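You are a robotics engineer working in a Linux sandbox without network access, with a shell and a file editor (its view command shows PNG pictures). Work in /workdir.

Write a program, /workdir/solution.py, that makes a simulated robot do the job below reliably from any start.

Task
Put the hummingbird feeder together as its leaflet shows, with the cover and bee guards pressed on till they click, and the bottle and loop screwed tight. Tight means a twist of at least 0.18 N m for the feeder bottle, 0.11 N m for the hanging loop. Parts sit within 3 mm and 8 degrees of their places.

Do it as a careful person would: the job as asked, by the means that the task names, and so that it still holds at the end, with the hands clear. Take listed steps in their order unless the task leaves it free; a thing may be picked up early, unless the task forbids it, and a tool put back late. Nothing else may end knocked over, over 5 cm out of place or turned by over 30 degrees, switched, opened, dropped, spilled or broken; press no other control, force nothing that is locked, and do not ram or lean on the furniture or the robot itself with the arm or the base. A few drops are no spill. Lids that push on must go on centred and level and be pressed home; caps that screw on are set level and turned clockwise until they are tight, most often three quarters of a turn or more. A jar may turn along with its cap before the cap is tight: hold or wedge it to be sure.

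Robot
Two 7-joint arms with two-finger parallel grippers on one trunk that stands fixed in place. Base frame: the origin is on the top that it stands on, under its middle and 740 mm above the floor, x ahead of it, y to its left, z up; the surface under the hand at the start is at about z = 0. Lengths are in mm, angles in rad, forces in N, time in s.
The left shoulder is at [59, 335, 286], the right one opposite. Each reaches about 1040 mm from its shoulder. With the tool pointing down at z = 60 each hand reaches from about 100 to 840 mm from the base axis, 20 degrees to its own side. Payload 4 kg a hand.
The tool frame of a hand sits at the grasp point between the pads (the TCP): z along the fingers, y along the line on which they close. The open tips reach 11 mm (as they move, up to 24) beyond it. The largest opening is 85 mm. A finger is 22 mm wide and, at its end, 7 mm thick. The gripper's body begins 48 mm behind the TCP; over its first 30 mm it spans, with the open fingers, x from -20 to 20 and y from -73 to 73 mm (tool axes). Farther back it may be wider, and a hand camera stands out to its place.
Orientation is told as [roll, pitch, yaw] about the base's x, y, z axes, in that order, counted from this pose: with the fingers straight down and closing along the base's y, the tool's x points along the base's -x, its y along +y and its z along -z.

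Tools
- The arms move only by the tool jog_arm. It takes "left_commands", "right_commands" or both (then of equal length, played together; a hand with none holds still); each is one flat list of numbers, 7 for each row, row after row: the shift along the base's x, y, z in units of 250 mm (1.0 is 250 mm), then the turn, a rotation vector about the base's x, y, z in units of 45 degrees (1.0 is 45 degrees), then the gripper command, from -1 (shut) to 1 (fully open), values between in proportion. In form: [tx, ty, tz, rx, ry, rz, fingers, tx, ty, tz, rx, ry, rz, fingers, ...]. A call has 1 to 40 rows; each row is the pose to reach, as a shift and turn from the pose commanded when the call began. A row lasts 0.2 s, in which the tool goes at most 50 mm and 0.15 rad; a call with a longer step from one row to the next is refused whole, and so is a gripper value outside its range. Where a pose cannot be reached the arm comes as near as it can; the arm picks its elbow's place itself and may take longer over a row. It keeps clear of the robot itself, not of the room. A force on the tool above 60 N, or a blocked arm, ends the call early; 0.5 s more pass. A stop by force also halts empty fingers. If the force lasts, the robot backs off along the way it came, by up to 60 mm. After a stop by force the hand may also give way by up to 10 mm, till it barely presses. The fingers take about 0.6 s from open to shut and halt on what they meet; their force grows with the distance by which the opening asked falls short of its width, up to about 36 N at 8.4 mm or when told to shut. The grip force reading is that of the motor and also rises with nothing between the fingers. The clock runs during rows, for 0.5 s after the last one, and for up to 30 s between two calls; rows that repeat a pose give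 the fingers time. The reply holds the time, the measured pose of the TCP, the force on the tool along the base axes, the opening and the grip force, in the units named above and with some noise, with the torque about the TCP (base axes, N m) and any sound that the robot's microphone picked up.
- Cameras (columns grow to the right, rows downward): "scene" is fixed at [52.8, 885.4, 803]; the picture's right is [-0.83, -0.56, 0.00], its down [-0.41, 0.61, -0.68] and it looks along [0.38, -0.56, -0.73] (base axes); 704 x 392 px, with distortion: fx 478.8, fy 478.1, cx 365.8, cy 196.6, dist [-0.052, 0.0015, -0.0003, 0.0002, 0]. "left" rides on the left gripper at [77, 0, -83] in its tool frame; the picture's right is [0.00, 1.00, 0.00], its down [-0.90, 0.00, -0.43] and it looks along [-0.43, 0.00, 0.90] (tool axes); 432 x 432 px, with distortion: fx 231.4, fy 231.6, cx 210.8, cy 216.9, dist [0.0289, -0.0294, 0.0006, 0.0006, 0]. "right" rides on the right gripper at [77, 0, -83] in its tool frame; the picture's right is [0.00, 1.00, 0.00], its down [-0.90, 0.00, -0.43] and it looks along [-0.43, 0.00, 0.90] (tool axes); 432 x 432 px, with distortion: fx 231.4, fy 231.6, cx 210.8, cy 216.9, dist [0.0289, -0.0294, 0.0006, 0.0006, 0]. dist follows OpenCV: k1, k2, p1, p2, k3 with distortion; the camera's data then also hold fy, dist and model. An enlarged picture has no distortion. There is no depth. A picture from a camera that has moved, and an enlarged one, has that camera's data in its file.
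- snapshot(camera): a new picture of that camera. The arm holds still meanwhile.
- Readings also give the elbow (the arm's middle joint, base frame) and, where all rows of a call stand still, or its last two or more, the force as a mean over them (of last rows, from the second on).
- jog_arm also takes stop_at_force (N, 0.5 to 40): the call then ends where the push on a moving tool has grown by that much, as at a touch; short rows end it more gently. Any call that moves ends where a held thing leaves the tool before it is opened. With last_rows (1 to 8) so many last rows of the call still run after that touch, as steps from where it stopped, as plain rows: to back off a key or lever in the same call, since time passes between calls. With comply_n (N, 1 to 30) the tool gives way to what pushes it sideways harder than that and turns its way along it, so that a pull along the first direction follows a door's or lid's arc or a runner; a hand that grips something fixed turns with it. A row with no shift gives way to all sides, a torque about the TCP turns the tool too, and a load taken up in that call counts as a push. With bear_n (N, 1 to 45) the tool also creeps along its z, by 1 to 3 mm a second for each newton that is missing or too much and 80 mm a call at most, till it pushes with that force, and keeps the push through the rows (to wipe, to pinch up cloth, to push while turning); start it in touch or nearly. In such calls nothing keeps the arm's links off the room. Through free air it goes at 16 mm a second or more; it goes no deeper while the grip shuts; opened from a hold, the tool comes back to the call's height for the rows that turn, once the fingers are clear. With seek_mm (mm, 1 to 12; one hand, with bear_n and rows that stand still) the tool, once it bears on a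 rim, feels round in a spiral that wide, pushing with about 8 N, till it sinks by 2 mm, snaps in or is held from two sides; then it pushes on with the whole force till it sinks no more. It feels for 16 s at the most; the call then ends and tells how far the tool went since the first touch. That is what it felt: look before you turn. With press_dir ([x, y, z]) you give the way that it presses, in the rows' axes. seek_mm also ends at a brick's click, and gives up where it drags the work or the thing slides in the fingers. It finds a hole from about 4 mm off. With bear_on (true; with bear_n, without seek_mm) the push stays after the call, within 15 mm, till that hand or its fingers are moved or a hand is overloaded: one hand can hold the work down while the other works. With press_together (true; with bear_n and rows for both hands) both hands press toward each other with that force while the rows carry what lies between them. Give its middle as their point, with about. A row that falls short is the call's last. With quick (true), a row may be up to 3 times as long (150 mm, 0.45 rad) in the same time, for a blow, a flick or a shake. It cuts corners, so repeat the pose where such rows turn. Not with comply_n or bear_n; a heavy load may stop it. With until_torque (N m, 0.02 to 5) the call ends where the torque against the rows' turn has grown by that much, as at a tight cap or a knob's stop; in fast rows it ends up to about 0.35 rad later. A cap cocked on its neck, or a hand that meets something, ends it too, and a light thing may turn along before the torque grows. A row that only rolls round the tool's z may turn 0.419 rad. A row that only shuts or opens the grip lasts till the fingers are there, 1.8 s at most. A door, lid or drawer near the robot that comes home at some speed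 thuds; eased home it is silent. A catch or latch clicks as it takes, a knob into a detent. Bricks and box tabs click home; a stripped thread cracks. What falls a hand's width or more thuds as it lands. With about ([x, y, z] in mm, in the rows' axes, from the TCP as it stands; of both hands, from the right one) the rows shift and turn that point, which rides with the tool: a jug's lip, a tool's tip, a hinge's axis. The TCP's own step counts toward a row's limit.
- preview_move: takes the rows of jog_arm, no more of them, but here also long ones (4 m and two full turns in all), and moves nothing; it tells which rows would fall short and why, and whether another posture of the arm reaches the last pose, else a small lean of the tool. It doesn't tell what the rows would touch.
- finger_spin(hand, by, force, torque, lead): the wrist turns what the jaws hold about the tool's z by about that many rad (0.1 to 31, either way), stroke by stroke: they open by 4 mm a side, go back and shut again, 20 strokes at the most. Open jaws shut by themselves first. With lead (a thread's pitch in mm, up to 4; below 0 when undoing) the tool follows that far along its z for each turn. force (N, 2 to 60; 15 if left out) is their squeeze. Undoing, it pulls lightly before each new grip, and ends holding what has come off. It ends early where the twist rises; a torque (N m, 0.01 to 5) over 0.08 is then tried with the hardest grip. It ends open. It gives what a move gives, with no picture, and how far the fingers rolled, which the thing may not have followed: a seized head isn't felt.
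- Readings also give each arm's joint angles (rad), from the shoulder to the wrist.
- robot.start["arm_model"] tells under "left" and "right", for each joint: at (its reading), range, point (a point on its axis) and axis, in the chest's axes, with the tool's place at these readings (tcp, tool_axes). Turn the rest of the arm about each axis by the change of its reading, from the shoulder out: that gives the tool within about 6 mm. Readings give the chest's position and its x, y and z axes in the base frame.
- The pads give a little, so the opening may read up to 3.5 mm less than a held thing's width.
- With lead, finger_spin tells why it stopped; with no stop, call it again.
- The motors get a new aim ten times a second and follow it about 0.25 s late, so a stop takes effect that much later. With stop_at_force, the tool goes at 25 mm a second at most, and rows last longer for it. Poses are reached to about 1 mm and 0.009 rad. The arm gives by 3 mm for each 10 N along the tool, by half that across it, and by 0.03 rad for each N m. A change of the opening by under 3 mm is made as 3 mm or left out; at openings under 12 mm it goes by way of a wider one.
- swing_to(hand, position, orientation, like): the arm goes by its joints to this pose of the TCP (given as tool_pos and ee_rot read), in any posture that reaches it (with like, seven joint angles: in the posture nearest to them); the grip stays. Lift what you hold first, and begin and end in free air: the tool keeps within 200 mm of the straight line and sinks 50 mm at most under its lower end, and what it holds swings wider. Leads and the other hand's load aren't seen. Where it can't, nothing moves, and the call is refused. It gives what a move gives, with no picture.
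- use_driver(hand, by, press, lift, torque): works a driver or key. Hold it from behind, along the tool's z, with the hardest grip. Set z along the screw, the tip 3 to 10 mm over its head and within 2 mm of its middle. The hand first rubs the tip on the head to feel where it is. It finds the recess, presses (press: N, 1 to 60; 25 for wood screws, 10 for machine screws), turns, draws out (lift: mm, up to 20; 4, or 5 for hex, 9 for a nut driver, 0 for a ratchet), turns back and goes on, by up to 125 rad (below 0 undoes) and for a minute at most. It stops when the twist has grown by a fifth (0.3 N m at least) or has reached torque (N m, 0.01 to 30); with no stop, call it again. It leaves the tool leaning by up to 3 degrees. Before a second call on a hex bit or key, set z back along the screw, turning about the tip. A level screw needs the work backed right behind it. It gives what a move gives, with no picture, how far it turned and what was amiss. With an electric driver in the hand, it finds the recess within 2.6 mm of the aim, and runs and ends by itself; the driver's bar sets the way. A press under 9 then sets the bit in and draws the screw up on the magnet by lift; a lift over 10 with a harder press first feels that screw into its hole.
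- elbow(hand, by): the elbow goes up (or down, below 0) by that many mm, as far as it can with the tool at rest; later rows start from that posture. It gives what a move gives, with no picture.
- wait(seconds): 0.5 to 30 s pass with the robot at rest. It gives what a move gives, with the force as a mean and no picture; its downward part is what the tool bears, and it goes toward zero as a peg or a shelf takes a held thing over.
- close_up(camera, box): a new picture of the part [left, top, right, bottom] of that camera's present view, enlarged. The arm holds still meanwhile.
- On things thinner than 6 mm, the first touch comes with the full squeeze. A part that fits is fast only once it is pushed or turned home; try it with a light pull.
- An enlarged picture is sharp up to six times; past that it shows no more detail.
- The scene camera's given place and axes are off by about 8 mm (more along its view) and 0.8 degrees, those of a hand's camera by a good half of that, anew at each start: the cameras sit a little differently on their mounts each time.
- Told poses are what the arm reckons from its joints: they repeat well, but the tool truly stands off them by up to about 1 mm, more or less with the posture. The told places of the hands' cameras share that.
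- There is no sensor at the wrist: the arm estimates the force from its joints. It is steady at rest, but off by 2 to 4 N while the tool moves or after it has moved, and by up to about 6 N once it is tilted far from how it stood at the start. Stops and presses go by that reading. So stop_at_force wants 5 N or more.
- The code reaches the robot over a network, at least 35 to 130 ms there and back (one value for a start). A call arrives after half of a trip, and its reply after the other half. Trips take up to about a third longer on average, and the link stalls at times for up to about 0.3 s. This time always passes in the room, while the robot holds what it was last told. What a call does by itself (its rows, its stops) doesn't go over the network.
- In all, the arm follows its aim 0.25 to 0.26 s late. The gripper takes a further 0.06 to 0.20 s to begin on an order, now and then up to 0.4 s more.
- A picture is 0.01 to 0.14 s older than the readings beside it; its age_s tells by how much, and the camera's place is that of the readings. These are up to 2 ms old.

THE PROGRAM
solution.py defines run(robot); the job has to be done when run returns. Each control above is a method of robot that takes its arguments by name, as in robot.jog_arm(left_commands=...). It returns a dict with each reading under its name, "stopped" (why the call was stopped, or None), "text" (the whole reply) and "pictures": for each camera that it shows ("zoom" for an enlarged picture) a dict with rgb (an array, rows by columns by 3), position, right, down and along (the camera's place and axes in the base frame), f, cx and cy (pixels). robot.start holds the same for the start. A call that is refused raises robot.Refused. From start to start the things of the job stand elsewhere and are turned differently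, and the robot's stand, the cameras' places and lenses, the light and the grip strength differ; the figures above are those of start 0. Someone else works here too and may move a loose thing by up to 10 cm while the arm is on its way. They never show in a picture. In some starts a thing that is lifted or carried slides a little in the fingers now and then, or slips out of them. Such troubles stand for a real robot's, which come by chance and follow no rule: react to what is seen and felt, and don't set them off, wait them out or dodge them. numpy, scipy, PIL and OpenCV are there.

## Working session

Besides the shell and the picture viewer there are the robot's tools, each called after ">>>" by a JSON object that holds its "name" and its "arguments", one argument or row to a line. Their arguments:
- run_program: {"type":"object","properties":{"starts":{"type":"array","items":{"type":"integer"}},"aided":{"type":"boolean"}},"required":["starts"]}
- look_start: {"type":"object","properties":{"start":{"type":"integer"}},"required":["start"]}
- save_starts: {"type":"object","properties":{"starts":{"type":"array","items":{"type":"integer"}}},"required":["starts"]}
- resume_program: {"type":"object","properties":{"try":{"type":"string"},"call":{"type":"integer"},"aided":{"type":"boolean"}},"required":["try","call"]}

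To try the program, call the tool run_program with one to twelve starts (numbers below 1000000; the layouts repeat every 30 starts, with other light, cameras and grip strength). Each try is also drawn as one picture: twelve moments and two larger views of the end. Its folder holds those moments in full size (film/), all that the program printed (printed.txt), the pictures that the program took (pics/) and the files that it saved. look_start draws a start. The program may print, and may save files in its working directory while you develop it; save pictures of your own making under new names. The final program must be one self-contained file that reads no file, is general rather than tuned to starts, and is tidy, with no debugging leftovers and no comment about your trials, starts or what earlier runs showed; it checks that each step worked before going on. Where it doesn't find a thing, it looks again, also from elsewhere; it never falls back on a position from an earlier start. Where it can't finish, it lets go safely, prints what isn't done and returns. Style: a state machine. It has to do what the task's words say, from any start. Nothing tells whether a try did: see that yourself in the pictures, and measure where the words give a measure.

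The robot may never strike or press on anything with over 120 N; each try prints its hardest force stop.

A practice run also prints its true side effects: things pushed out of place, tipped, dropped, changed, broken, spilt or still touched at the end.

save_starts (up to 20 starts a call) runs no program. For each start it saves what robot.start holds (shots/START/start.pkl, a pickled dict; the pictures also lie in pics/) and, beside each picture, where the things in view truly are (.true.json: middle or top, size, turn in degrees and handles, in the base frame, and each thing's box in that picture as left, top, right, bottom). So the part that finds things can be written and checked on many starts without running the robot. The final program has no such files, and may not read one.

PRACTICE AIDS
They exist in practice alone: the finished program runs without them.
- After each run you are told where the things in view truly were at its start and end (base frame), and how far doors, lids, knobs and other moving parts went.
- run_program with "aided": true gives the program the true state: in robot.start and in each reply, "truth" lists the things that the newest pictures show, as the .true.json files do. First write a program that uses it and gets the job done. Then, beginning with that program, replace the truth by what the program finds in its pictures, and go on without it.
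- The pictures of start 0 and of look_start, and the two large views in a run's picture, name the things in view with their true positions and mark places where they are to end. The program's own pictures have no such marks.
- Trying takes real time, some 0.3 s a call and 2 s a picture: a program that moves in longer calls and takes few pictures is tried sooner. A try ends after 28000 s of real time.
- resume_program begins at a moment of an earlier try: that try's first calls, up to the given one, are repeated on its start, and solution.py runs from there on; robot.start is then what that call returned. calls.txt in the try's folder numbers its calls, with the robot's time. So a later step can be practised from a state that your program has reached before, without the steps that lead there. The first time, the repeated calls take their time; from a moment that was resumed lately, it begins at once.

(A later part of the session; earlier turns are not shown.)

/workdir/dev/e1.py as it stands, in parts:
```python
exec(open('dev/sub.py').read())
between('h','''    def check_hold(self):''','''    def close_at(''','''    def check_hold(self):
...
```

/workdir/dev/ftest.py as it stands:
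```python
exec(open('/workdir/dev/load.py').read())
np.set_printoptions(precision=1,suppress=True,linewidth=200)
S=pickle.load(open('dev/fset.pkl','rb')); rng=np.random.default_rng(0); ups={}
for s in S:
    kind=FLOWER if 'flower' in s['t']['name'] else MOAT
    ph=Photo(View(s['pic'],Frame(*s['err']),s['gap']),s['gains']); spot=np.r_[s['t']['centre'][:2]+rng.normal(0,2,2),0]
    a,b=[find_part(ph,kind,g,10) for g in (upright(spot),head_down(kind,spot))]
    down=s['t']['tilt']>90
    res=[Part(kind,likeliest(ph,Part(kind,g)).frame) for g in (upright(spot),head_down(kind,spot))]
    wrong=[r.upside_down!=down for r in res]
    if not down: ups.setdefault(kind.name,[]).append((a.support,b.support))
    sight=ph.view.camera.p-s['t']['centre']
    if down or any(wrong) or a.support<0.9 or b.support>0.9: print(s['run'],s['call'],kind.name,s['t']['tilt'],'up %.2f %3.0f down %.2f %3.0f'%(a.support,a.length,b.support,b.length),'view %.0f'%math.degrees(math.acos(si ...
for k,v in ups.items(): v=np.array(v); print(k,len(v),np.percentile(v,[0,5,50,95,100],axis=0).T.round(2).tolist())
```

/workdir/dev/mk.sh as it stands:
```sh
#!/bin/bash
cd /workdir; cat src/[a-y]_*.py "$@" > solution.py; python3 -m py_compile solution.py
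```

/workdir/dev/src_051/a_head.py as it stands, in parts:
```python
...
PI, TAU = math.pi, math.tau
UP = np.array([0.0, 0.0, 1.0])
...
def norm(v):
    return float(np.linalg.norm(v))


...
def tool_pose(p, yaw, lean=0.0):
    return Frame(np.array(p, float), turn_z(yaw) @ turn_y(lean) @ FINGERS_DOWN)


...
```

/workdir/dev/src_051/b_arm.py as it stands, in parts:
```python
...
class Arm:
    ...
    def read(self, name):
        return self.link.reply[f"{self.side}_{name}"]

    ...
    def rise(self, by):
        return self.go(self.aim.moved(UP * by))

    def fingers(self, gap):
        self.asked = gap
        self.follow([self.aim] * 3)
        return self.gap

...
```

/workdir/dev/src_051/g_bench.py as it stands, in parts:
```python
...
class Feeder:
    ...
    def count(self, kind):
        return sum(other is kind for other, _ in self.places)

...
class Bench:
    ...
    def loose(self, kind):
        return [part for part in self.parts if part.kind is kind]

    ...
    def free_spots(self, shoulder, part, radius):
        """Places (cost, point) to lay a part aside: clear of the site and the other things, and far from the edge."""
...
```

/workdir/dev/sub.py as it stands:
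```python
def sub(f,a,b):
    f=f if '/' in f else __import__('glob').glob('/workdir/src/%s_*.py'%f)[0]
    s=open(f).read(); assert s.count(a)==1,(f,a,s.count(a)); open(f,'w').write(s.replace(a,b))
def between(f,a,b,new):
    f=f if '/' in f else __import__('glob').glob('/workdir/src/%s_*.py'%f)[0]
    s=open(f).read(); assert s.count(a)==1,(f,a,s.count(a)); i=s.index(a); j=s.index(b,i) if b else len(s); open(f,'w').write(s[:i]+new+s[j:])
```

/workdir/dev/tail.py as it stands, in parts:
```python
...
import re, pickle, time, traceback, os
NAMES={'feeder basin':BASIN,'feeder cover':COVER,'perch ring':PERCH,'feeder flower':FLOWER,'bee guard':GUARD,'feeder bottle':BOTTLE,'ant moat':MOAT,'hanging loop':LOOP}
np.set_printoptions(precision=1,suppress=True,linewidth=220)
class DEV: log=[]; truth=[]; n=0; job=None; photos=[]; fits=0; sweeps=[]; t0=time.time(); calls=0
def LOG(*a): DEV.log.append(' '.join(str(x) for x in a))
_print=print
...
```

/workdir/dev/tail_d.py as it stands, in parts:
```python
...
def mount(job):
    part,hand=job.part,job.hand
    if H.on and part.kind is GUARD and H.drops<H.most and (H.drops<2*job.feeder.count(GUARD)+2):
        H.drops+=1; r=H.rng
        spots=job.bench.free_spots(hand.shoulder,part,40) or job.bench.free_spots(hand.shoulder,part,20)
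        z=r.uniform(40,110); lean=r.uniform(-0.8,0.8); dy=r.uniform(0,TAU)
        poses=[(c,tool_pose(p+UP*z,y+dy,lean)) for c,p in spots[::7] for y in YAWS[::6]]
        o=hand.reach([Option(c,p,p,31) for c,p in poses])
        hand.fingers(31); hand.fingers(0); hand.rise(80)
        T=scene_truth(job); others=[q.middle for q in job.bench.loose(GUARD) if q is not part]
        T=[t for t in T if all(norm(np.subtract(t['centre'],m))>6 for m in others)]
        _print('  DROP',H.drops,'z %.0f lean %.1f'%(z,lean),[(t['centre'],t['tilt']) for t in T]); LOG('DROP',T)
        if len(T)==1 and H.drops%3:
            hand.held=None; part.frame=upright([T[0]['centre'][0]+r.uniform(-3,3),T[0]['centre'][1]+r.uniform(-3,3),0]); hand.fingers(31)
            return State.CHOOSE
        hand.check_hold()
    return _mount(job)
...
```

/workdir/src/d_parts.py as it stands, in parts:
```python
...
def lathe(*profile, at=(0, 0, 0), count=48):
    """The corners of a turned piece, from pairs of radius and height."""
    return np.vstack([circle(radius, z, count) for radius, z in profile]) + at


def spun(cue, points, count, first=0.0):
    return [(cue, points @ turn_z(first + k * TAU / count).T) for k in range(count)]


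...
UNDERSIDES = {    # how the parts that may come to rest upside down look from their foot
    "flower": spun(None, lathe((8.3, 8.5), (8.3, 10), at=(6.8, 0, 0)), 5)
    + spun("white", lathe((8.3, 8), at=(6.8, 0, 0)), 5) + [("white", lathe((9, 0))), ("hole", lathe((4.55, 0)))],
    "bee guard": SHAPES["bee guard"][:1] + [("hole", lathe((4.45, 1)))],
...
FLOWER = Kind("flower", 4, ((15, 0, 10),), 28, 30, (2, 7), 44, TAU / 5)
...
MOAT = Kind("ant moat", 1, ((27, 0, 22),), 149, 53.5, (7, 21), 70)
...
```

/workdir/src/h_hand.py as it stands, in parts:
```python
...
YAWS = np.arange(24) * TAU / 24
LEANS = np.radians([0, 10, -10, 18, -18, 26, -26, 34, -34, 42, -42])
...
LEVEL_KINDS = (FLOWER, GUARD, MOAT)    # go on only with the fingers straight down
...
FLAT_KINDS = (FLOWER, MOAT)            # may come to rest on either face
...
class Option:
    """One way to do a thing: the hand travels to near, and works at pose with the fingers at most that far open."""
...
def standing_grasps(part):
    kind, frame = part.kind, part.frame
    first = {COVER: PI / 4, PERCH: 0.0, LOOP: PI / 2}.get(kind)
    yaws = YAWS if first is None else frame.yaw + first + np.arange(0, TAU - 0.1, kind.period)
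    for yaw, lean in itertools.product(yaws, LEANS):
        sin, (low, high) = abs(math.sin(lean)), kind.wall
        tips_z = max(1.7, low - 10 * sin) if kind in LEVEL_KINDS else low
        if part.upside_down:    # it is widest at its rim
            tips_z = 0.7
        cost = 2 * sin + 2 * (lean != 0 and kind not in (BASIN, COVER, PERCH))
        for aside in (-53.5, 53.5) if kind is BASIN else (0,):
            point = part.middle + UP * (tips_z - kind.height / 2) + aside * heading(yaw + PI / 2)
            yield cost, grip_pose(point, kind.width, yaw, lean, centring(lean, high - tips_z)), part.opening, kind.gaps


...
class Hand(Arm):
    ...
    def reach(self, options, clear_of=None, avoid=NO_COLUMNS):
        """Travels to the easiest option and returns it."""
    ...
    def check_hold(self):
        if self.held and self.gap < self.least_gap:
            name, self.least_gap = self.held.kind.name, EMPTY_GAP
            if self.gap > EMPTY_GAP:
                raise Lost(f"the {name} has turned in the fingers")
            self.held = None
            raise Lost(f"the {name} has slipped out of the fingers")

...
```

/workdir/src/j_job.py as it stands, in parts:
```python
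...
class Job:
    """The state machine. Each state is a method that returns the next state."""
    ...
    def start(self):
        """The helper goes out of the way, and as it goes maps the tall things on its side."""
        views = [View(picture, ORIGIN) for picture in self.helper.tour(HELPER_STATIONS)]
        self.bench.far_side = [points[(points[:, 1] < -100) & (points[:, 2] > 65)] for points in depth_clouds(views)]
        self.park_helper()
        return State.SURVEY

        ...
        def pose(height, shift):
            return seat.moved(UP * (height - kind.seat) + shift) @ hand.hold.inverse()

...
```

```bash
cd /workdir && python - <<'E'
exec(open('dev/sub.py').read())
sub('d','''spun(None, lathe((8.3, 8.5), (8.3, 10), at=(6.8, 0, 0)), 5)
    + spun("white", lathe((8.3, 8), at=(6.8, 0, 0)), 5) + [("white", lathe((9, 0))), ("hole", lathe((4.55, 0)))],''','''spun(None, lathe((8.3, 5.5), (8.3, 10), at=(6.8, 0, 0)), 5)
    + spun("white", lathe((8.3, 4.5), at=(6.8, 0, 0)), 5) + [("hole", lathe((4.5, 0.4)))],''')
E
python dev/ftest.py | grep -v "ant moat 180" | tail -30; cat src/e_overview.py
```

```text
045_start18 571 ant moat 0 up 0.88 187 down 0.43  81 view 24 [-0.9 -0.   0. ]  
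046_start10 447 ant moat 0 up 0.87 185 down 0.40  76 view 24 [-0.8 -0.2  0. ]  
052_start12 142 flower 180 up 0.83 103 down 0.91 108 view 13 [0.8 0.1 0. ]  
052_start12 143 flower 180 up 0.85 104 down 0.90 107 view 13 [ 0.2 -0.8  0. ] WRONG [np.True_, np.False_]
052_start12 146 flower 180 up 0.82  99 down 0.98 112 view 27 [ 0.6 -0.   0. ]  
052_start12 147 flower 180 up 0.82  98 down 0.98 112 view 27 [ 0.6 -0.   0. ]  
052_start12 150 flower 180 up 0.79  94 down 0.98 111 view 26 [0.7 0.1 0. ]  
052_start12 151 flower 180 up 0.77  94 down 0.98 111 view 26 [0.7 0.  0. ]  
052_start3 183 flower 180 up 0.68  83 down 0.99 112 view 26 [-1.1 -0.8  0. ]  
052_start3 184 flower 180 up 0.68  83 down 0.98 112 view 26 [-1.  -0.8  0. ]  
052_start8 141 flower 180 up 0.85 107 down 0.90 107 view 11 [-1.6 -1.6  0. ] WRONG [np.True_, np.False_]
052_start8 142 flower 180 up 0.85 107 down 0.90 107 view 11 [-1.6 -1.5 -0. ] WRONG [np.True_, np.False_]
052_start8 145 flower 180 up 0.82 101 down 0.98 115 view 25 [-0.8 -0.6  0. ]  
052_start8 146 flower 180 up 0.82 101 down 0.99 116 view 25 [-0.8 -0.6  0. ]  
052_start8 149 flower 180 up 0.72  88 down 1.00 113 view 25 [-1.1 -0.7 -0. ]  
052_start8 150 flower 180 up 0.71  86 down 1.00 113 view 25 [-1.2 -0.7  0. ]  
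flower 271 [[0.92, 0.98, 0.99, 1.0, 1.0], [0.41, 0.53, 0.64, 0.76, 0.82]]
ant moat 65 [[0.87, 0.93, 0.99, 1.0, 1.0], [0.39, 0.41, 0.46, 0.53, 0.62]]
# --------------------------------------------------------------------------- finding things from above

CELL = 2.0
DIM = 1 / 255    # the least step of brightness


def stencils(kind):
    """The ways in which a kind shows from above: whether it lies, the level, the colour and weighted zones."""
    def ring(low, high, x0=0.0):
        return lambda x, y: (np.hypot(x - x0, y) >= low) & (np.hypot(x - x0, y) <= high)

    def box(low, high, half):
        return lambda x, y: (x >= low) & (x <= high) & (np.abs(y) <= half)

    return {
        BASIN: [(False, 22, "red", [(1, ring(40, 52)), (-1, ring(63, 69))])],
        COVER: [(False, 11, "red", [(1, ring(44, 56)), (-1, ring(66, 72))])],
        PERCH: [(False, 4, "green", [(1.5, ring(70, 74)), (-0.75, ring(58, 64)), (-0.75, ring(80, 86))])],
        FLOWER: [(False, 8, "white", [(1, ring(6.5, 12)), (-0.2, ring(0, 2.5)), (-1, ring(19, 25))])],
        GUARD: [(False, 8, "yellow", [(1, ring(0, 5.5)), (-2, ring(14, 20))])],
        MOAT: [(False, 16, "blue", [(1, ring(0, 23)), (-1, ring(36, 42))])],
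        BOTTLE: [(True, 28, "red", [(0.5, box(-69, -56, 21)), (0.5, box(41, 44, 17)), (-1, box(-36, 22, 22)),
                                    (-0.2, box(56, 66, 20))]),
                 (False, 110, "red", [(1.2, ring(10, 20)), (-1.5, ring(28, 34))])],
        LOOP: [(True, 10, "black", [(0.6, box(-20, -6, 8)), (0.6, ring(9, 13, 7.5)), (-1, ring(27, 32))]),
               (False, 12, "black", [(0.7, ring(0, 8)), (-1.5, ring(20, 26))])],
    }[kind]


def depth_in(mask):
    """How far each cell lies inside a mask."""
    return ndimage.distance_transform_edt(mask) * CELL


class Overview:
    """Wide pictures laid onto the table top, where stencils find the parts."""

    def __init__(self, views, gains, low, high, room):
        self.low, self.size = np.array(low, float), np.ceil(np.subtract(high, low) / CELL).astype(int)
        self.views = []
        for view in views:
            maps = colour_maps(view, gains, view.f / view.camera.p[2])
            maps = {"value": view.rgb.max(2), **{name: np.uint8(255 * shares + 0.5) for name, shares in maps.items()}}
            hidden = view.behind_hand(3)
            for x, y, radius, top in room:
                ends = np.array([[x, y, 0], [x, y, top]])
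                if (ends[1] - view.camera.p) @ view.camera.R[:, 2] > 20:
                    a, b = np.clip(view.project(ends), -3000, 3000).astype(int)
                    thickness = max(1, round(2 * radius * view.f / norm(ends[1] - view.camera.p)))
                    cv2.line(hidden.view(np.uint8), a, b, 1, thickness)
            self.views.append((view, maps, ~hidden))

    def layer(self, colour, z):
        """The mean of a colour map over the views, and which cells any of them shows."""
        total = weight = 0
        to_mm = np.array([[CELL, 0, self.low[0]], [0, CELL, self.low[1]], [0, 0, 1]])
        x, y = np.meshgrid(*(self.low[k] + CELL * np.arange(self.size[k], dtype=np.float32) for k in (0, 1)))
        for view, maps, shown in self.views:
            value, seen = (cv2.warpPerspective(np.float32(image), view.level_map(z) @ to_mm, self.size,
                                               flags=cv2.INTER_LINEAR | cv2.WARP_INVERSE_MAP)
                           for image in (maps[colour] * np.float32(DIM), shown))
            slant = np.hypot(x - view.camera.p[0], y - view.camera.p[1]) / (view.camera.p[2] - z)
            seen = seen * (slant < 1.25) / (0.3 + slant ** 2) ** 2
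            total, weight = total + value * seen, weight + seen
        return (total / (weight + 1e-6)).astype(np.float32), (weight > 0.05).astype(np.float32)

    def mean_round(self, layer, point, low, high):
        values, seen = layer
        spots = np.vstack([circle(r, 0, 16)[:, :2] for r in np.linspace(low, high, 3)]) + point[:2]
        cells = (spots - self.low) / CELL
        shown = np.nan_to_num(sample(seen, cells))
        return np.nansum(sample(values, cells) * shown) / (shown.sum() + 1e-6)

    def table_margins(self, parts):
        """For each cell, how far the bare table reaches round it once the parts are away."""
        (grey, seen), (value, _) = self.layer("grey", 0), self.layer("value", 0)
        bare = (grey > 0.6) & (seen > 0)
        bare = (bare & (np.abs(np.log((value + DIM) / np.median(value[bare]))) < 0.55)).astype(np.uint8)
        closed = (depth_in(depth_in(np.pad(1 - bare, 70, constant_values=1)) < 130) > 128)[70:-70, 70:-70]
        for x, y, radius, top in np.vstack([part.columns() for part in parts]):
            cell = np.round((np.array([x, y]) - self.low) / CELL).astype(int)
            cv2.circle(bare, cell, round((radius + 8 + 0.5 * top) / CELL), 1, -1)
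        return depth_in(cv2.morphologyEx(bare * closed, cv2.MORPH_CLOSE, np.ones((3, 3), np.uint8)))

    def match(self, layer, zones, bearing):
        """For each cell, how well the zones of a stencil, turned to the bearing, match a layer there."""
        (values, seen), score = layer, 0
        x, y = np.meshgrid(*[np.arange(-44, 45) * CELL] * 2)
        c, s = math.cos(bearing), math.sin(bearing)
        for weight, zone in zones:
            kernel = zone(c * x + s * y, c * y - s * x).astype(np.float32)
            edge = min(np.nonzero(kernel + kernel.T + kernel[::-1] + kernel.T[::-1])[0])
            kernel = kernel[edge:89 - edge, edge:89 - edge] / kernel.sum()
            total, share = (cv2.filter2D(image, -1, kernel, borderType=cv2.BORDER_CONSTANT)
                            for image in (values * seen, seen))
            score = score + weight * total / np.maximum(share, 0.6)
        return score

    def likeness_to_loop(self, layer, point):
        """How closely the brightness round a point follows the outline of a lying loop."""
        patch = np.log(cv2.getRectSubPix(layer[0], (37, 37), (point - self.low) / CELL) + DIM)
        x, y = np.meshgrid(*[np.arange(-14, 15) * CELL] * 2)
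        best = 0.0
        for c, s, _ in circle(1, 0, 30):
            along, across = c * x + s * y, c * y - s * x
            radius = np.hypot(along - 7, across)
            nut = (np.abs(along + 12.5) < 8.5) & (np.abs(across) < 10)
            dark = np.maximum(nut, (radius < 14) * np.where(radius < 8, 0.6, 1))
            template = cv2.GaussianBlur(-dark.astype(np.float32), (0, 0), 1)
            best = max(best, cv2.matchTemplate(patch, template, cv2.TM_CCOEFF_NORMED).max())
        return best

    def find(self, kind, raised=0.0, least=0.45):
        """Likely parts of a kind, the best first."""
        found, grey, value = [], self.layer("grey", 0), self.layer("value", 10 if kind is LOOP else raised + 24)
        for lies, z, colour, zones in stencils(kind):
            layer, bearings = self.layer(colour, raised + z), np.arange(30 if lies else 1) * TAU / 30
            scores = [self.match(layer, zones, bearing).astype(np.float16) for bearing in bearings]
            best = functools.reduce(np.maximum, scores).astype(np.float32)
            for _ in range(12):
                row, col = np.unravel_index(best.argmax(), best.shape)
                middle, score = self.low + CELL * np.array([col, row]), float(best[row, col])
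                cv2.circle(best, (int(col), int(row)), round((kind.radius + 8) / CELL), 0, -1)
                reach = max(kind.radius, kind.height / 2)
                score *= ramp(self.mean_round(grey, middle, reach + 10, reach + 22), 0.2, 0.6)
                if kind in (BASIN, COVER):
                    dark = self.mean_round(value, middle, 0, 9) / (self.mean_round(value, middle, 22, 40) + DIM)
                    score *= ramp(dark, 0.9, 0.7) if kind is COVER else ramp(dark, 0.7, 0.9)
                if kind is LOOP and lies:    # the dark insides of other things are as black
                    score *= 2 * ramp(self.likeness_to_loop(value, middle), 0.76, 0.9)
                bearing = bearings[np.argmax([each[row, col] for each in scores])]
                frame = lying(kind, middle, bearing) if lies else upright([*middle, 0])
                found.append((score, Part(kind, frame)))
        return [part for score, part in sorted(found, key=lambda hit: -hit[0]) if score > least]


def stereo_points(view, others):
    """Points on edges that the view and its neighbours agree about, by a sweep of levels."""
    def grey(v):
        return cv2.GaussianBlur(v.rgb.astype(np.float32) @ np.float32([0.2, 0.4, 0.4]), (0, 0), 0.7)

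    def mean(image):
        return cv2.blur(image, (7, 7))

    own, size = grey(view), view.rgb.shape[1::-1]
    own_mean = mean(own)
    spread = np.sqrt(np.maximum(mean(own * own) - own_mean ** 2, 0))
    hand = view.behind_hand(6)
    images = [grey(other) for other in others]
    for image in images:
        image[hand] = 0
    levels = view.camera.p[2] - 1 / np.linspace(1 / 1300, 1 / 140, 170)
    rows, cols = np.nonzero((spread > 4) & (np.abs(own - own_mean) > 2.5) & ~hand)
    match, best, peak = [], -1.0, 0
    for k, z in enumerate(levels):
        both = []
        for other, image in zip(others, images):
            seen = cv2.warpPerspective(image, other.level_map(z) @ np.linalg.inv(view.level_map(z)), size,
                                       flags=cv2.INTER_LINEAR | cv2.WARP_INVERSE_MAP)
            seen_mean = mean(seen)
            both.append(2 * (mean(own * seen) - own_mean * seen_mean)
                        / (spread ** 2 + mean(seen * seen) - seen_mean ** 2 + 2))
        scores = np.minimum(*both)[rows, cols]
        best, peak = np.maximum(best, scores), np.where(scores > best, k, peak)
        match.append(scores.astype(np.float16))
    rival = functools.reduce(np.maximum, (scores * (np.abs(peak - k) > 4) for k, scores in enumerate(match)))
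    sure = (best > 0.72) & (rival < best - 0.15)
    return view.on_level(np.c_[cols, rows][sure], levels[peak[sure]])


def depth_clouds(views):
    """The points in depth of each view of a row, save the two at its ends."""
    return [stereo_points(view, [before, after]) for before, view, after in zip(views, views[1:], views[2:])]


def room_columns(clouds, parts, least=1):
    """Upright columns (x, y, radius, top) for what is no part, and somewhere at least that many cells thick."""
    cell, low, shape = 8.0, np.array([-150.0, -650.0, 0.0]), (130, 190, 44)
    own = np.vstack([NO_COLUMNS] + [part.columns() for part in parts])
    votes, hits = np.zeros(shape, np.int8), np.zeros(shape, bool)
    for points in clouds:
        apart = np.hypot(points[:, :1] - own[:, 0], points[:, 1:2] - own[:, 1]) - own[:, 2]
        points = points[~((apart < 13) & (points[:, 2:] < own[:, 3] + 25)).any(1) & (points[:, 2] > 7)]
        index = np.floor((points - low) / cell).astype(int)
        counts = np.zeros(shape, np.float32)
        np.add.at(counts, tuple(index[np.all((index >= 0) & (index < shape), 1)].T), 1)
        hits |= counts > 0
        votes += ndimage.uniform_filter(counts, 3) * 27 > 2.5
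    tops = (hits & (votes >= 2)) * (np.arange(shape[2]) + 1) * cell
    tops = ndimage.grey_closing(tops.max(2), size=(5, 5))
    thick = ndimage.grey_opening(tops, least) > 0
    i, j = np.nonzero(ndimage.binary_propagation(thick, mask=thick | (tops > 2 * cell)))
    return np.c_[low[0] + (i + 0.5) * cell, low[1] + (j + 0.5) * cell, np.full(len(i), cell / 2), tops[i, j]]
```

```bash
cd /workdir && python - <<'E'
exec(open('dev/sub.py').read())
sub('h','''        sin, (low, high) = abs(math.sin(lean)), kind.wall
        tips_z = max(1.7, low - 10 * sin) if kind in LEVEL_KINDS else low
        if part.upside_down:    # it is widest at its rim
            tips_z = 0.7
''','''        sin = abs(math.sin(lean))
        tips_z = max(min(low, 1.7), low - 10 * sin) if kind in LEVEL_KINDS else low
''')
sub('h','''    for yaw, lean in itertools.product(yaws, LEANS):
        sin = abs''','''    low, high = (0.7, 4) if part.upside_down else kind.wall    # upside down, it is widest at the table
    for yaw, lean in itertools.product(yaws, LEANS):
        sin = abs''')
E
cat > dev/tail_g.py <<'E'


# drop tests of flowers and the moat
import random
class H: on=True; drops={}; rng=random.Random(1)
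_mount=Job.mount
def mount(job):
    part,hand=job.part,job.hand; n=H.drops.get(part.kind,0)
    if H.on and part.kind in FLAT_KINDS and n<(2 if part.kind is MOAT else min(3,job.feeder.count(FLOWER)+1)):
        H.drops[part.kind]=n+1; r=H.rng
        spots=job.bench.free_spots(hand.shoulder,part,55) or job.bench.free_spots(hand.shoulder,part,30)
        z=r.uniform(60,130)+80*(part.kind is MOAT); lean=r.choice([r.uniform(0,0.5),r.uniform(0.8,1.4)]); dy=r.uniform(0,TAU)
        poses=[(c,tool_pose(p+UP*z,y+dy,lean)) for c,p in spots[::7] for y in YAWS[::6]]
        o=hand.reach([Option(c,p,p,part.kind.opening) for c,p in poses])
        hand.fingers(part.kind.opening); hand.fingers(0); hand.rise(80)
        job.link.robot.snapshot(camera='scene'); T=[t for t in DEV.truth if NAMES.get(t['name']) is part.kind and t['centre'][2]<30]
        others=[q.middle for q in job.bench.loose(part.kind) if q is not part]
        T=[t for t in T if all(norm(np.subtract(t['centre'],m))>6 for m in others)]
        _print('  DROP',part.kind.name,o.pose.p.round(),'lean %.1f'%lean,[(t['centre'],t['tilt']) for t in T]); LOG('DROP',T)
        hand.check_hold()
    return _mount(job)
Job.mount=mount
_turn=Job.turn_over
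def turn_over(job):
    _print('  turning over the',job.part.kind.name); return _turn(job)
Job.turn_over=turn_over
_run0=run
def run(robot):
    b=[t['centre'] for t in robot.start['truth'] if t['name']=='feeder basin']
    H.on=not(b and norm(np.subtract(b[0][:2],[310,202]))<3); H.rng=random.Random(int(robot.start['pictures']['scene']['rgb'].sum()))
    _run0(robot)
E
dev/mk.sh dev/tail.py dev/tail_g.py; awk 'length>120' src/*.py
```

```text
(no output)
```

>>> {"name": "run_program", "arguments": {
  "starts": [102,31,34,37,39,50],
  "aided": true
}}

```text
start 102: the program ran to its end; ended at 1029 s after 695 calls; force stops 0; side effects: none; picture: runs/053_start102/film.png
truly, at the start (base frame, mm): feeder basin middle [310.0, 202.0, 12.0], turned -87.0 degrees; perch ring middle [160.0, 36.0, 12.0], turned -165.0 degrees; feeder flower middle [406.0, 123.0, 5.0], turned -4.0 degrees; feeder flower middle [376.0, 385.0, 5.0], turned -97.0 degrees; feeder flower middle [513.0, -93.0, 5.0], turned -163.0 degrees; ant moat middle [314.0, 533.0, 11.0], turned -58.0 degrees; feeder cover middle [261.0, 399.0, 17.0], turned 12.0 degrees; bee guard middle [465.0, 273.0, 7.0], turned 95.0 degrees; bee guard middle [473.0, 211.0, 7.0], turned 113.0 degrees; bee guard middle [347.0, 293.0, 7.0], turned -122.0 degrees; bee guard middle [505.0, 157.0, 7.0], turned 144.0 degrees; feeder bottle middle [440.0, 519.0, 28.0], turned -133.0 degrees; hanging loop middle [169.0, 283.0, 10.0], turned 90.0 degrees; sealing ring middle [385.0, -120.0, 5.0], turned -90.0 degrees; feeder leaflet middle [634.0, 360.0, 133.0], turned -90.0 degrees; fountain bowl middle [265.0, -185.0, 14.0], turned -90.0 degrees
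truly, at the end (base frame, mm): feeder basin middle [471.0, 13.0, 12.0], turned 48.0 degrees; perch ring middle [472.0, 13.0, 26.0], turned 11.0 degrees; feeder flower middle [512.0, 23.0, 33.0], turned 84.0 degrees; feeder flower middle [481.0, -28.0, 33.0], turned 12.0 degrees; feeder flower middle [431.0, 3.0, 33.0], turned -45.0 degrees; feeder flower middle [462.0, 54.0, 33.0], turned 101.0 degrees; ant moat middle [472.0, 12.0, 160.0], turned 132.0 degrees; feeder cover middle [471.0, 13.0, 34.0], turned 103.0 degrees; bee guard middle [480.0, -27.0, 42.0], turned -56.0 degrees; bee guard middle [511.0, 22.0, 42.0], turned -118.0 degrees; bee guard middle [462.0, 53.0, 42.0], turned -59.0 degrees; bee guard middle [431.0, 4.0, 42.0], turned -33.0 degrees; feeder bottle middle [471.0, 13.0, 110.0], turned -131.0 degrees; hanging loop middle [471.0, 13.0, 192.0], turned 160.0 degrees; salad oil bottle middle [770.0, -70.0, 259.0], turned 170.0 degrees; lettuce leaf middle [820.0, 35.0, 172.0], turned 5.0 degrees
truly, parts that move: spinner crank turns from 0 (shut) to 360 (open) degrees: 0 at the start, 0 to 0 on the way, 0 at the end
[174 248s] mount: the cover does not go into its place
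[280 366s] fetch: the fingers did not get a good hold of the flower
[292 385s] fetch: the flower has slipped out of the fingers
[538 744s] the bottle is tight at 0.35 N m
[684 1013s] the hanging loop is tight at 0.25 N m
[695 1029s] the feeder is put together

start 31: the program ran to its end; ended at 1611 s after 977 calls; force stops 0; side effects: none; picture: runs/053_start31/film.png
truly, at the start (base frame, mm): feeder basin middle [278.0, 245.0, 12.0], turned -95.0 degrees; perch ring middle [208.0, 34.0, 12.0], turned -136.0 degrees; feeder flower middle [456.0, 348.0, 5.0], turned -178.0 degrees; feeder flower middle [436.0, 237.0, 5.0], turned -91.0 degrees; feeder flower middle [605.0, 40.0, 5.0], turned 87.0 degrees; feeder flower middle [393.0, 190.0, 5.0], turned 87.0 degrees; ant moat middle [382.0, 381.0, 11.0], turned -59.0 degrees; feeder cover middle [211.0, 422.0, 17.0], turned -88.0 degrees; bee guard middle [377.0, 65.0, 7.0], turned 34.0 degrees; bee guard middle [460.0, -9.0, 7.0], turned 129.0 degrees; bee guard middle [546.0, 28.0, 7.0], turned -18.0 degrees; bee guard middle [426.0, 94.0, 7.0], turned 123.0 degrees; feeder bottle middle [422.0, 515.0, 28.0], turned -35.0 degrees; hanging loop middle [461.0, 418.0, 10.0], turned 24.0 degrees; sealing ring middle [385.0, -120.0, 5.0], turned -90.0 degrees; feeder leaflet middle [634.0, 360.0, 133.0], turned -90.0 degrees
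truly, at the end (base frame, mm): feeder basin middle [368.0, 159.0, 12.0], turned 68.0 degrees; perch ring middle [368.0, 160.0, 26.0], turned 41.0 degrees; feeder flower middle [397.0, 186.0, 33.0], turned -148.0 degrees; feeder flower middle [395.0, 128.0, 33.0], turned -46.0 degrees; feeder flower middle [336.0, 132.0, 33.0], turned -156.0 degrees; feeder flower middle [340.0, 189.0, 33.0], turned -117.0 degrees; ant moat middle [367.0, 159.0, 160.0], turned 143.0 degrees; feeder cover middle [368.0, 159.0, 34.0], turned 42.0 degrees; bee guard middle [395.0, 128.0, 42.0], turned -123.0 degrees; bee guard middle [398.0, 186.0, 42.0], turned -129.0 degrees; bee guard middle [337.0, 132.0, 42.0], turned 161.0 degrees; bee guard middle [340.0, 189.0, 42.0], turned -61.0 degrees; feeder bottle middle [368.0, 159.0, 110.0], turned 89.0 degrees; hanging loop middle [368.0, 159.0, 192.0], turned -136.0 degrees; feeder leaflet middle [634.0, 360.0, 133.0], turned -90.0 degrees; sealing ring middle [385.0, -120.0, 5.0], turned -90.0 degrees
truly, parts that move: spinner crank turns from 0 (shut) to 360 (open) degrees: 0 at the start, 0 to 0 on the way, 0 at the end
[146 224s] fetch: the fingers did not get a good hold of the cover
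[149 226s] fetch: the cover is not where it was
  DROP flower [212.  30.  72.] lean 1.1 [([138.0, 2.0, 5.0], 0)]
[258 384s] mount: the flower has slipped out of the fingers
[264 400s] survey: row 1 steps farther than a row can; nothing moved
  DROP flower [260.  -2.  67.] lean 0.9 [([301.0, 15.0, 5.0], 180)]
[339 516s] mount: the flower has slipped out of the fingers
  turning over the flower
  DROP flower [212.  -2.  70.] lean 0.8 [([274.0, 46.0, 5.0], 0)]
[444 707s] mount: the flower has slipped out of the fingers
[674 1069s] the bottle is tight at 0.35 N m
  DROP ant moat [260.  -2. 197.] lean 1.1 [([308.0, -38.0, 11.0], 0)]
[699 1111s] mount: the ant moat has slipped out of the fingers
  DROP ant moat [452. -18. 151.] lean 1.3 [([397.0, -57.0, 11.0], 0)]
[756 1206s] mount: the ant moat has slipped out of the fingers
[829 1330s] fetch: the hanging loop has slipped out of the fingers
[965 1588s] the hanging loop is tight at 0.26 N m
[977 1611s] the feeder is put together

start 34: the program ran to its end; ended at 1488 s after 1038 calls; force stops 0; side effects: none; picture: runs/053_start34/film.png
truly, at the start (base frame, mm): feeder basin middle [317.0, 371.0, 12.0], turned -143.0 degrees; perch ring middle [214.0, 157.0, 12.0], turned 163.0 degrees; feeder flower middle [445.0, 462.0, 5.0], turned -158.0 degrees; feeder flower middle [365.0, 480.0, 5.0], turned 88.0 degrees; feeder flower middle [147.0, 429.0, 5.0], turned 174.0 degrees; feeder flower middle [426.0, 108.0, 5.0], turned 93.0 degrees; ant moat middle [462.0, 299.0, 11.0], turned -78.0 degrees; feeder cover middle [172.0, 567.0, 17.0], turned 32.0 degrees; bee guard middle [197.0, 353.0, 7.0], turned 86.0 degrees; bee guard middle [495.0, 204.0, 7.0], turned 149.0 degrees; bee guard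 middle [386.0, 185.0, 7.0], turned 37.0 degrees; bee guard middle [470.0, 142.0, 7.0], turned 63.0 degrees; feeder bottle middle [425.0, 597.0, 28.0], turned -175.0 degrees; hanging loop middle [342.0, 155.0, 10.0], turned -178.0 degrees; sealing ring middle [385.0, -20.0, 5.0], turned -90.0 degrees; feeder leaflet middle [627.0, 447.0, 133.0], turned -93.0 degrees
truly, at the end (base frame, mm): feeder basin middle [530.0, 54.0, 12.0], turned 47.0 degrees; perch ring middle [530.0, 54.0, 26.0], turned 84.0 degrees; feeder flower middle [532.0, 94.0, 33.0], turned -122.0 degrees; feeder flower middle [488.0, 57.0, 33.0], turned -128.0 degrees; feeder flower middle [571.0, 50.0, 33.0], turned -52.0 degrees; feeder flower middle [526.0, 14.0, 33.0], turned 170.0 degrees; ant moat middle [395.0, 337.0, 24.0], turned -101.0 degrees; feeder cover middle [530.0, 54.0, 34.0], turned 175.0 degrees; bee guard middle [489.0, 58.0, 42.0], turned -98.0 degrees; bee guard middle [533.0, 95.0, 42.0], turned -17.0 degrees; bee guard middle [526.0, 13.0, 42.0], turned -103.0 degrees; bee guard middle [571.0, 51.0, 42.0], turned -61.0 degrees; feeder bottle middle [530.0, 54.0, 111.0], turned -26.0 degrees; hanging loop middle [342.0, 155.0, 10.0], turned -178.0 degrees
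truly, parts that move: spinner crank turns from 0 (shut) to 360 (open) degrees: 0 at the start, 0 to 0 on the way, 0 at the end
  DROP flower [228. 110. 122.] lean 1.4 [([168.0, -64.0, 5.0], 0)]
[189 272s] mount: the flower has slipped out of the fingers
  DROP flower [260. 574. 120.] lean 0.4 [([316.0, 543.0, 5.0], 0)]
[263 387s] mount: the flower has slipped out of the fingers
  DROP flower [388. 446. 128.] lean 0.3 [([511.0, 409.0, 5.0], 0)]
[342 504s] mount: the flower has slipped out of the fingers
[388 580s] fetch: the left hand finds no clear pose within reach
[628 935s] the bottle is tight at 0.33 N m
  DROP ant moat [404. 334. 155.] lean 1.0 [([395.0, 337.0, 24.0], 83)]
[654 976s] mount: the ant moat has slipped out of the fingers
[695 1016s] choose: no ant moat is in sight
[732 1066s] choose: no ant moat is in sight
[770 1117s] choose: no ant moat is in sight
[810 1188s] fetch: the ant moat is not where it was
[848 1226s] choose: no ant moat is in sight
[886 1278s] choose: no ant moat is in sight
[924 1328s] choose: no ant moat is in sight
[961 1376s] choose: no ant moat is in sight
[999 1424s] choose: no ant moat is in sight
[1038 1488s] not done: ant moat, hanging loop

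start 37: the program ran to its end; ended at 1936 s after 1291 calls; force stops 0; side effects: none; picture: runs/053_start37/film.png
truly, at the start (base frame, mm): feeder basin middle [335.0, 245.0, 12.0], turned -59.0 degrees; perch ring middle [208.0, 26.0, 12.0], turned -31.0 degrees; feeder flower middle [483.0, 110.0, 5.0], turned 58.0 degrees; feeder flower middle [369.0, 410.0, 5.0], turned -95.0 degrees; feeder flower middle [527.0, -73.0, 5.0], turned -176.0 degrees; feeder flower middle [474.0, 42.0, 5.0], turned -36.0 degrees; ant moat middle [466.0, 374.0, 11.0], turned 75.0 degrees; feeder cover middle [193.0, 453.0, 17.0], turned 49.0 degrees; bee guard middle [185.0, 169.0, 7.0], turned -94.0 degrees; bee guard middle [498.0, 443.0, 7.0], turned 20.0 degrees; bee guard middle [539.0, 103.0, 7.0], turned -147.0 degrees; bee guard middle [539.0, 6.0, 7.0], turned -71.0 degrees; feeder bottle middle [398.0, 518.0, 28.0], turned -41.0 degrees; hanging loop middle [487.0, 266.0, 10.0], turned 105.0 degrees; sealing ring middle [385.0, -120.0, 5.0], turned -90.0 degrees; feeder leaflet middle [634.0, 360.0, 133.0], turned -90.0 degrees
truly, at the end (base frame, mm): feeder basin middle [396.0, 132.0, 12.0], turned -117.0 degrees; perch ring middle [396.0, 131.0, 26.0], turned -74.0 degrees; feeder flower middle [357.0, 119.0, 33.0], turned -107.0 degrees; feeder flower middle [408.0, 93.0, 33.0], turned 87.0 degrees; feeder flower middle [435.0, 144.0, 33.0], turned 141.0 degrees; feeder flower middle [384.0, 170.0, 33.0], turned -79.0 degrees; ant moat middle [399.0, 327.0, 24.0], turned 33.0 degrees; feeder cover middle [396.0, 132.0, 34.0], turned -73.0 degrees; bee guard middle [408.0, 93.0, 42.0], turned -106.0 degrees; bee guard middle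 [384.0, 171.0, 42.0], turned 155.0 degrees; bee guard middle [357.0, 120.0, 42.0], turned 140.0 degrees; bee guard middle [435.0, 144.0, 42.0], turned -114.0 degrees; feeder bottle middle [396.0, 132.0, 110.0], turned -125.0 degrees; hanging loop middle [487.0, 266.0, 10.0], turned 105.0 degrees
truly, parts that move: spinner crank turns from 0 (shut) to 360 (open) degrees: 0 at the start, 0 to 0 on the way, 0 at the end
[174 262s] mount: the cover does not go into its place
  DROP flower [244.  -2. 120.] lean 0.3 []
[246 350s] mount: the flower has slipped out of the fingers
  turning over the flower
  DROP flower [244.  -2.  64.] lean 0.1 []
[351 536s] mount: the flower has slipped out of the fingers
  turning over the flower
  DROP flower [260.  -2.  88.] lean 0.4 []
[464 726s] mount: the flower has slipped out of the fingers
  turning over the flower
[745 1175s] the bottle is tight at 0.38 N m
  DROP ant moat [340. 318. 141.] lean 0.2 [([372.0, 319.0, 11.0], 0)]
[770 1211s] mount: the ant moat has slipped out of the fingers
  DROP ant moat [388. 350. 191.] lean 0.2 [([399.0, 327.0, 24.0], 83)]
[825 1290s] mount: the ant moat has slipped out of the fingers
[866 1330s] choose: no ant moat is in sight
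[904 1383s] choose: no ant moat is in sight
[944 1454s] fetch: the ant moat is not where it was
[983 1497s] choose: no ant moat is in sight
[1020 1546s] choose: no ant moat is in sight
[1058 1598s] choose: no ant moat is in sight
[1098 1667s] fetch: the ant moat is not where it was
[1136 1708s] choose: no ant moat is in sight
[1177 1781s] fetch: the ant moat is not where it was
[1215 1822s] choose: no ant moat is in sight
[1252 1870s] choose: no ant moat is in sight
[1291 1936s] not done: ant moat, hanging loop

start 39: the program ran to its end; ended at 1538 s after 979 calls; force stops 0; side effects: none; picture: runs/053_start39/film.png
truly, at the start (base frame, mm): feeder basin middle [236.0, 313.0, 12.0], turned -117.0 degrees; perch ring middle [182.0, 116.0, 12.0], turned -137.0 degrees; feeder flower middle [471.0, 58.0, 5.0], turned 162.0 degrees; feeder flower middle [443.0, 2.0, 5.0], turned 106.0 degrees; feeder flower middle [382.0, 251.0, 5.0], turned 96.0 degrees; feeder flower middle [342.0, 158.0, 5.0], turned -61.0 degrees; ant moat middle [418.0, 440.0, 11.0], turned -114.0 degrees; feeder cover middle [131.0, 507.0, 17.0], turned 79.0 degrees; bee guard middle [399.0, 97.0, 7.0], turned 120.0 degrees; bee guard middle [350.0, 403.0, 7.0], turned 121.0 degrees; bee guard middle [371.0, -10.0, 7.0], turned -134.0 degrees; bee guard middle [336.0, 88.0, 7.0], turned -58.0 degrees; feeder bottle middle [304.0, 507.0, 28.0], turned 153.0 degrees; hanging loop middle [328.0, 592.0, 10.0], turned 94.0 degrees; feeder leaflet middle [584.0, 410.0, 133.0], turned -90.0 degrees; lid middle [720.0, -20.0, 354.0], turned 170.0 degrees
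truly, at the end (base frame, mm): feeder basin middle [371.0, 186.0, 12.0], turned 10.0 degrees; perch ring middle [371.0, 186.0, 26.0], turned 38.0 degrees; feeder flower middle [398.0, 153.0, 33.0], turned -56.0 degrees; feeder flower middle [340.0, 159.0, 33.0], turned 18.0 degrees; feeder flower middle [402.0, 212.0, 33.0], turned -163.0 degrees; feeder flower middle [344.0, 217.0, 33.0], turned -124.0 degrees; ant moat middle [371.0, 186.0, 160.0], turned -74.0 degrees; feeder cover middle [371.0, 186.0, 34.0], turned 130.0 degrees; bee guard middle [345.0, 217.0, 42.0], turned -48.0 degrees; bee guard middle [403.0, 212.0, 42.0], turned -125.0 degrees; bee guard middle [340.0, 160.0, 42.0], turned 119.0 degrees; bee guard middle [398.0, 154.0, 42.0], turned 123.0 degrees; feeder bottle middle [371.0, 186.0, 110.0], turned 62.0 degrees; hanging loop middle [371.0, 186.0, 192.0], turned -103.0 degrees; feeder leaflet middle [584.0, 410.0, 133.0], turned -90.0 degrees; sealing ring middle [335.0, -70.0, 5.0], turned -90.0 degrees
truly, parts that move: spinner crank turns from 0 (shut) to 360 (open) degrees: 0 at the start, 0 to 0 on the way, 0 at the end
  DROP flower [212.  46. 102.] lean 0.4 [([308.0, 104.0, 5.0], 0)]
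[215 292s] mount: the flower has slipped out of the fingers
[259 360s] fetch: the left hand finds no clear pose within reach
  DROP flower [532.  78. 125.] lean 0.2 [([475.0, 130.0, 5.0], 0)]
[292 397s] mount: the flower has slipped out of the fingers
  DROP flower [484.  30.  81.] lean 0.4 [([553.0, 12.0, 5.0], 180)]
[365 506s] mount: the flower has slipped out of the fingers
  turning over the flower
[462 680s] fetch: the left hand finds no clear pose within reach
[649 954s] the bottle is tight at 0.37 N m
  DROP ant moat [372. 462. 189.] lean 0.9 []
[676 1000s] mount: the ant moat has slipped out of the fingers
  turning over the ant moat
  DROP ant moat [452.  14. 152.] lean 1.3 [([495.0, 90.0, 11.0], 0)]
[763 1156s] mount: the ant moat has slipped out of the fingers
[967 1516s] the hanging loop is tight at 0.25 N m
[979 1538s] the feeder is put together

start 50: the program ran to its end; ended at 1385 s after 898 calls; force stops 0; side effects: none; picture: runs/053_start50/film.png
truly, at the start (base frame, mm): feeder basin middle [268.0, 171.0, 12.0], turned -70.0 degrees; perch ring middle [253.0, 2.0, 12.0], turned -84.0 degrees; feeder flower middle [175.0, -142.0, 5.0], turned 175.0 degrees; feeder flower middle [416.0, 88.0, 5.0], turned -129.0 degrees; feeder flower middle [395.0, -96.0, 5.0], turned -28.0 degrees; ant moat middle [420.0, 280.0, 11.0], turned -20.0 degrees; feeder cover middle [200.0, 396.0, 17.0], turned -122.0 degrees; bee guard middle [462.0, -159.0, 7.0], turned -6.0 degrees; bee guard middle [163.0, 118.0, 7.0], turned 174.0 degrees; bee guard middle [366.0, 51.0, 7.0], turned -113.0 degrees; bee guard middle [443.0, 221.0, 7.0], turned 78.0 degrees; feeder bottle middle [409.0, 412.0, 28.0], turned 118.0 degrees; hanging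 loop middle [448.0, -23.0, 10.0], turned 19.0 degrees; feeder leaflet middle [584.0, 260.0, 133.0], turned -90.0 degrees; lid middle [720.0, -170.0, 354.0], turned 170.0 degrees; salad oil bottle middle [720.0, -170.0, 259.0], turned 170.0 degrees
truly, at the end (base frame, mm): feeder basin middle [341.0, 151.0, 12.0], turned 156.0 degrees; perch ring middle [341.0, 151.0, 26.0], turned 119.0 degrees; feeder flower middle [370.0, 122.0, 33.0], turned 85.0 degrees; feeder flower middle [371.0, 180.0, 33.0], turned 8.0 degrees; feeder flower middle [312.0, 122.0, 33.0], turned 136.0 degrees; feeder flower middle [312.0, 180.0, 33.0], turned 51.0 degrees; ant moat middle [341.0, 151.0, 160.0], turned -170.0 degrees; feeder cover middle [341.0, 151.0, 34.0], turned 45.0 degrees; bee guard middle [370.0, 180.0, 42.0], turned -124.0 degrees; bee guard middle [312.0, 122.0, 42.0], turned 142.0 degrees; bee guard middle [312.0, 180.0, 42.0], turned 112.0 degrees; bee guard middle [370.0, 122.0, 42.0], turned 2.0 degrees; feeder bottle middle [341.0, 151.0, 110.0], turned 141.0 degrees; hanging loop middle [341.0, 151.0, 192.0], turned 175.0 degrees; feeder leaflet middle [584.0, 260.0, 133.0], turned -90.0 degrees; topping cup middle [310.0, -595.0, 17.0], turned -90.0 degrees
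truly, parts that move: spinner crank turns from 0 (shut) to 360 (open) degrees: 0 at the start, 0 to 0 on the way, 0 at the end
  DROP flower [260. -18.  77.] lean 0.4 [([287.0, -51.0, 5.0], 0)]
[187 256s] mount: the flower has slipped out of the fingers
  DROP flower [212.  -2. 117.] lean 0.4 [([326.0, -44.0, 5.0], 0)]
[276 384s] mount: the flower has slipped out of the fingers
  DROP flower [308. -98.  66.] lean 1.3 [([357.0, -116.0, 5.0], 0)]
[357 510s] mount: the flower has slipped out of the fingers
[609 883s] the bottle is tight at 0.40 N m
  DROP ant moat [244. -18. 172.] lean 0.9 [([217.0, 7.0, 11.0], 0)]
[634 925s] mount: the ant moat has slipped out of the fingers
  DROP ant moat [276. -34. 181.] lean 0.2 []
[690 1009s] mount: the ant moat has slipped out of the fingers
  turning over the ant moat
[887 1368s] the hanging loop is tight at 0.25 N m
[898 1385s] the feeder is put together
```

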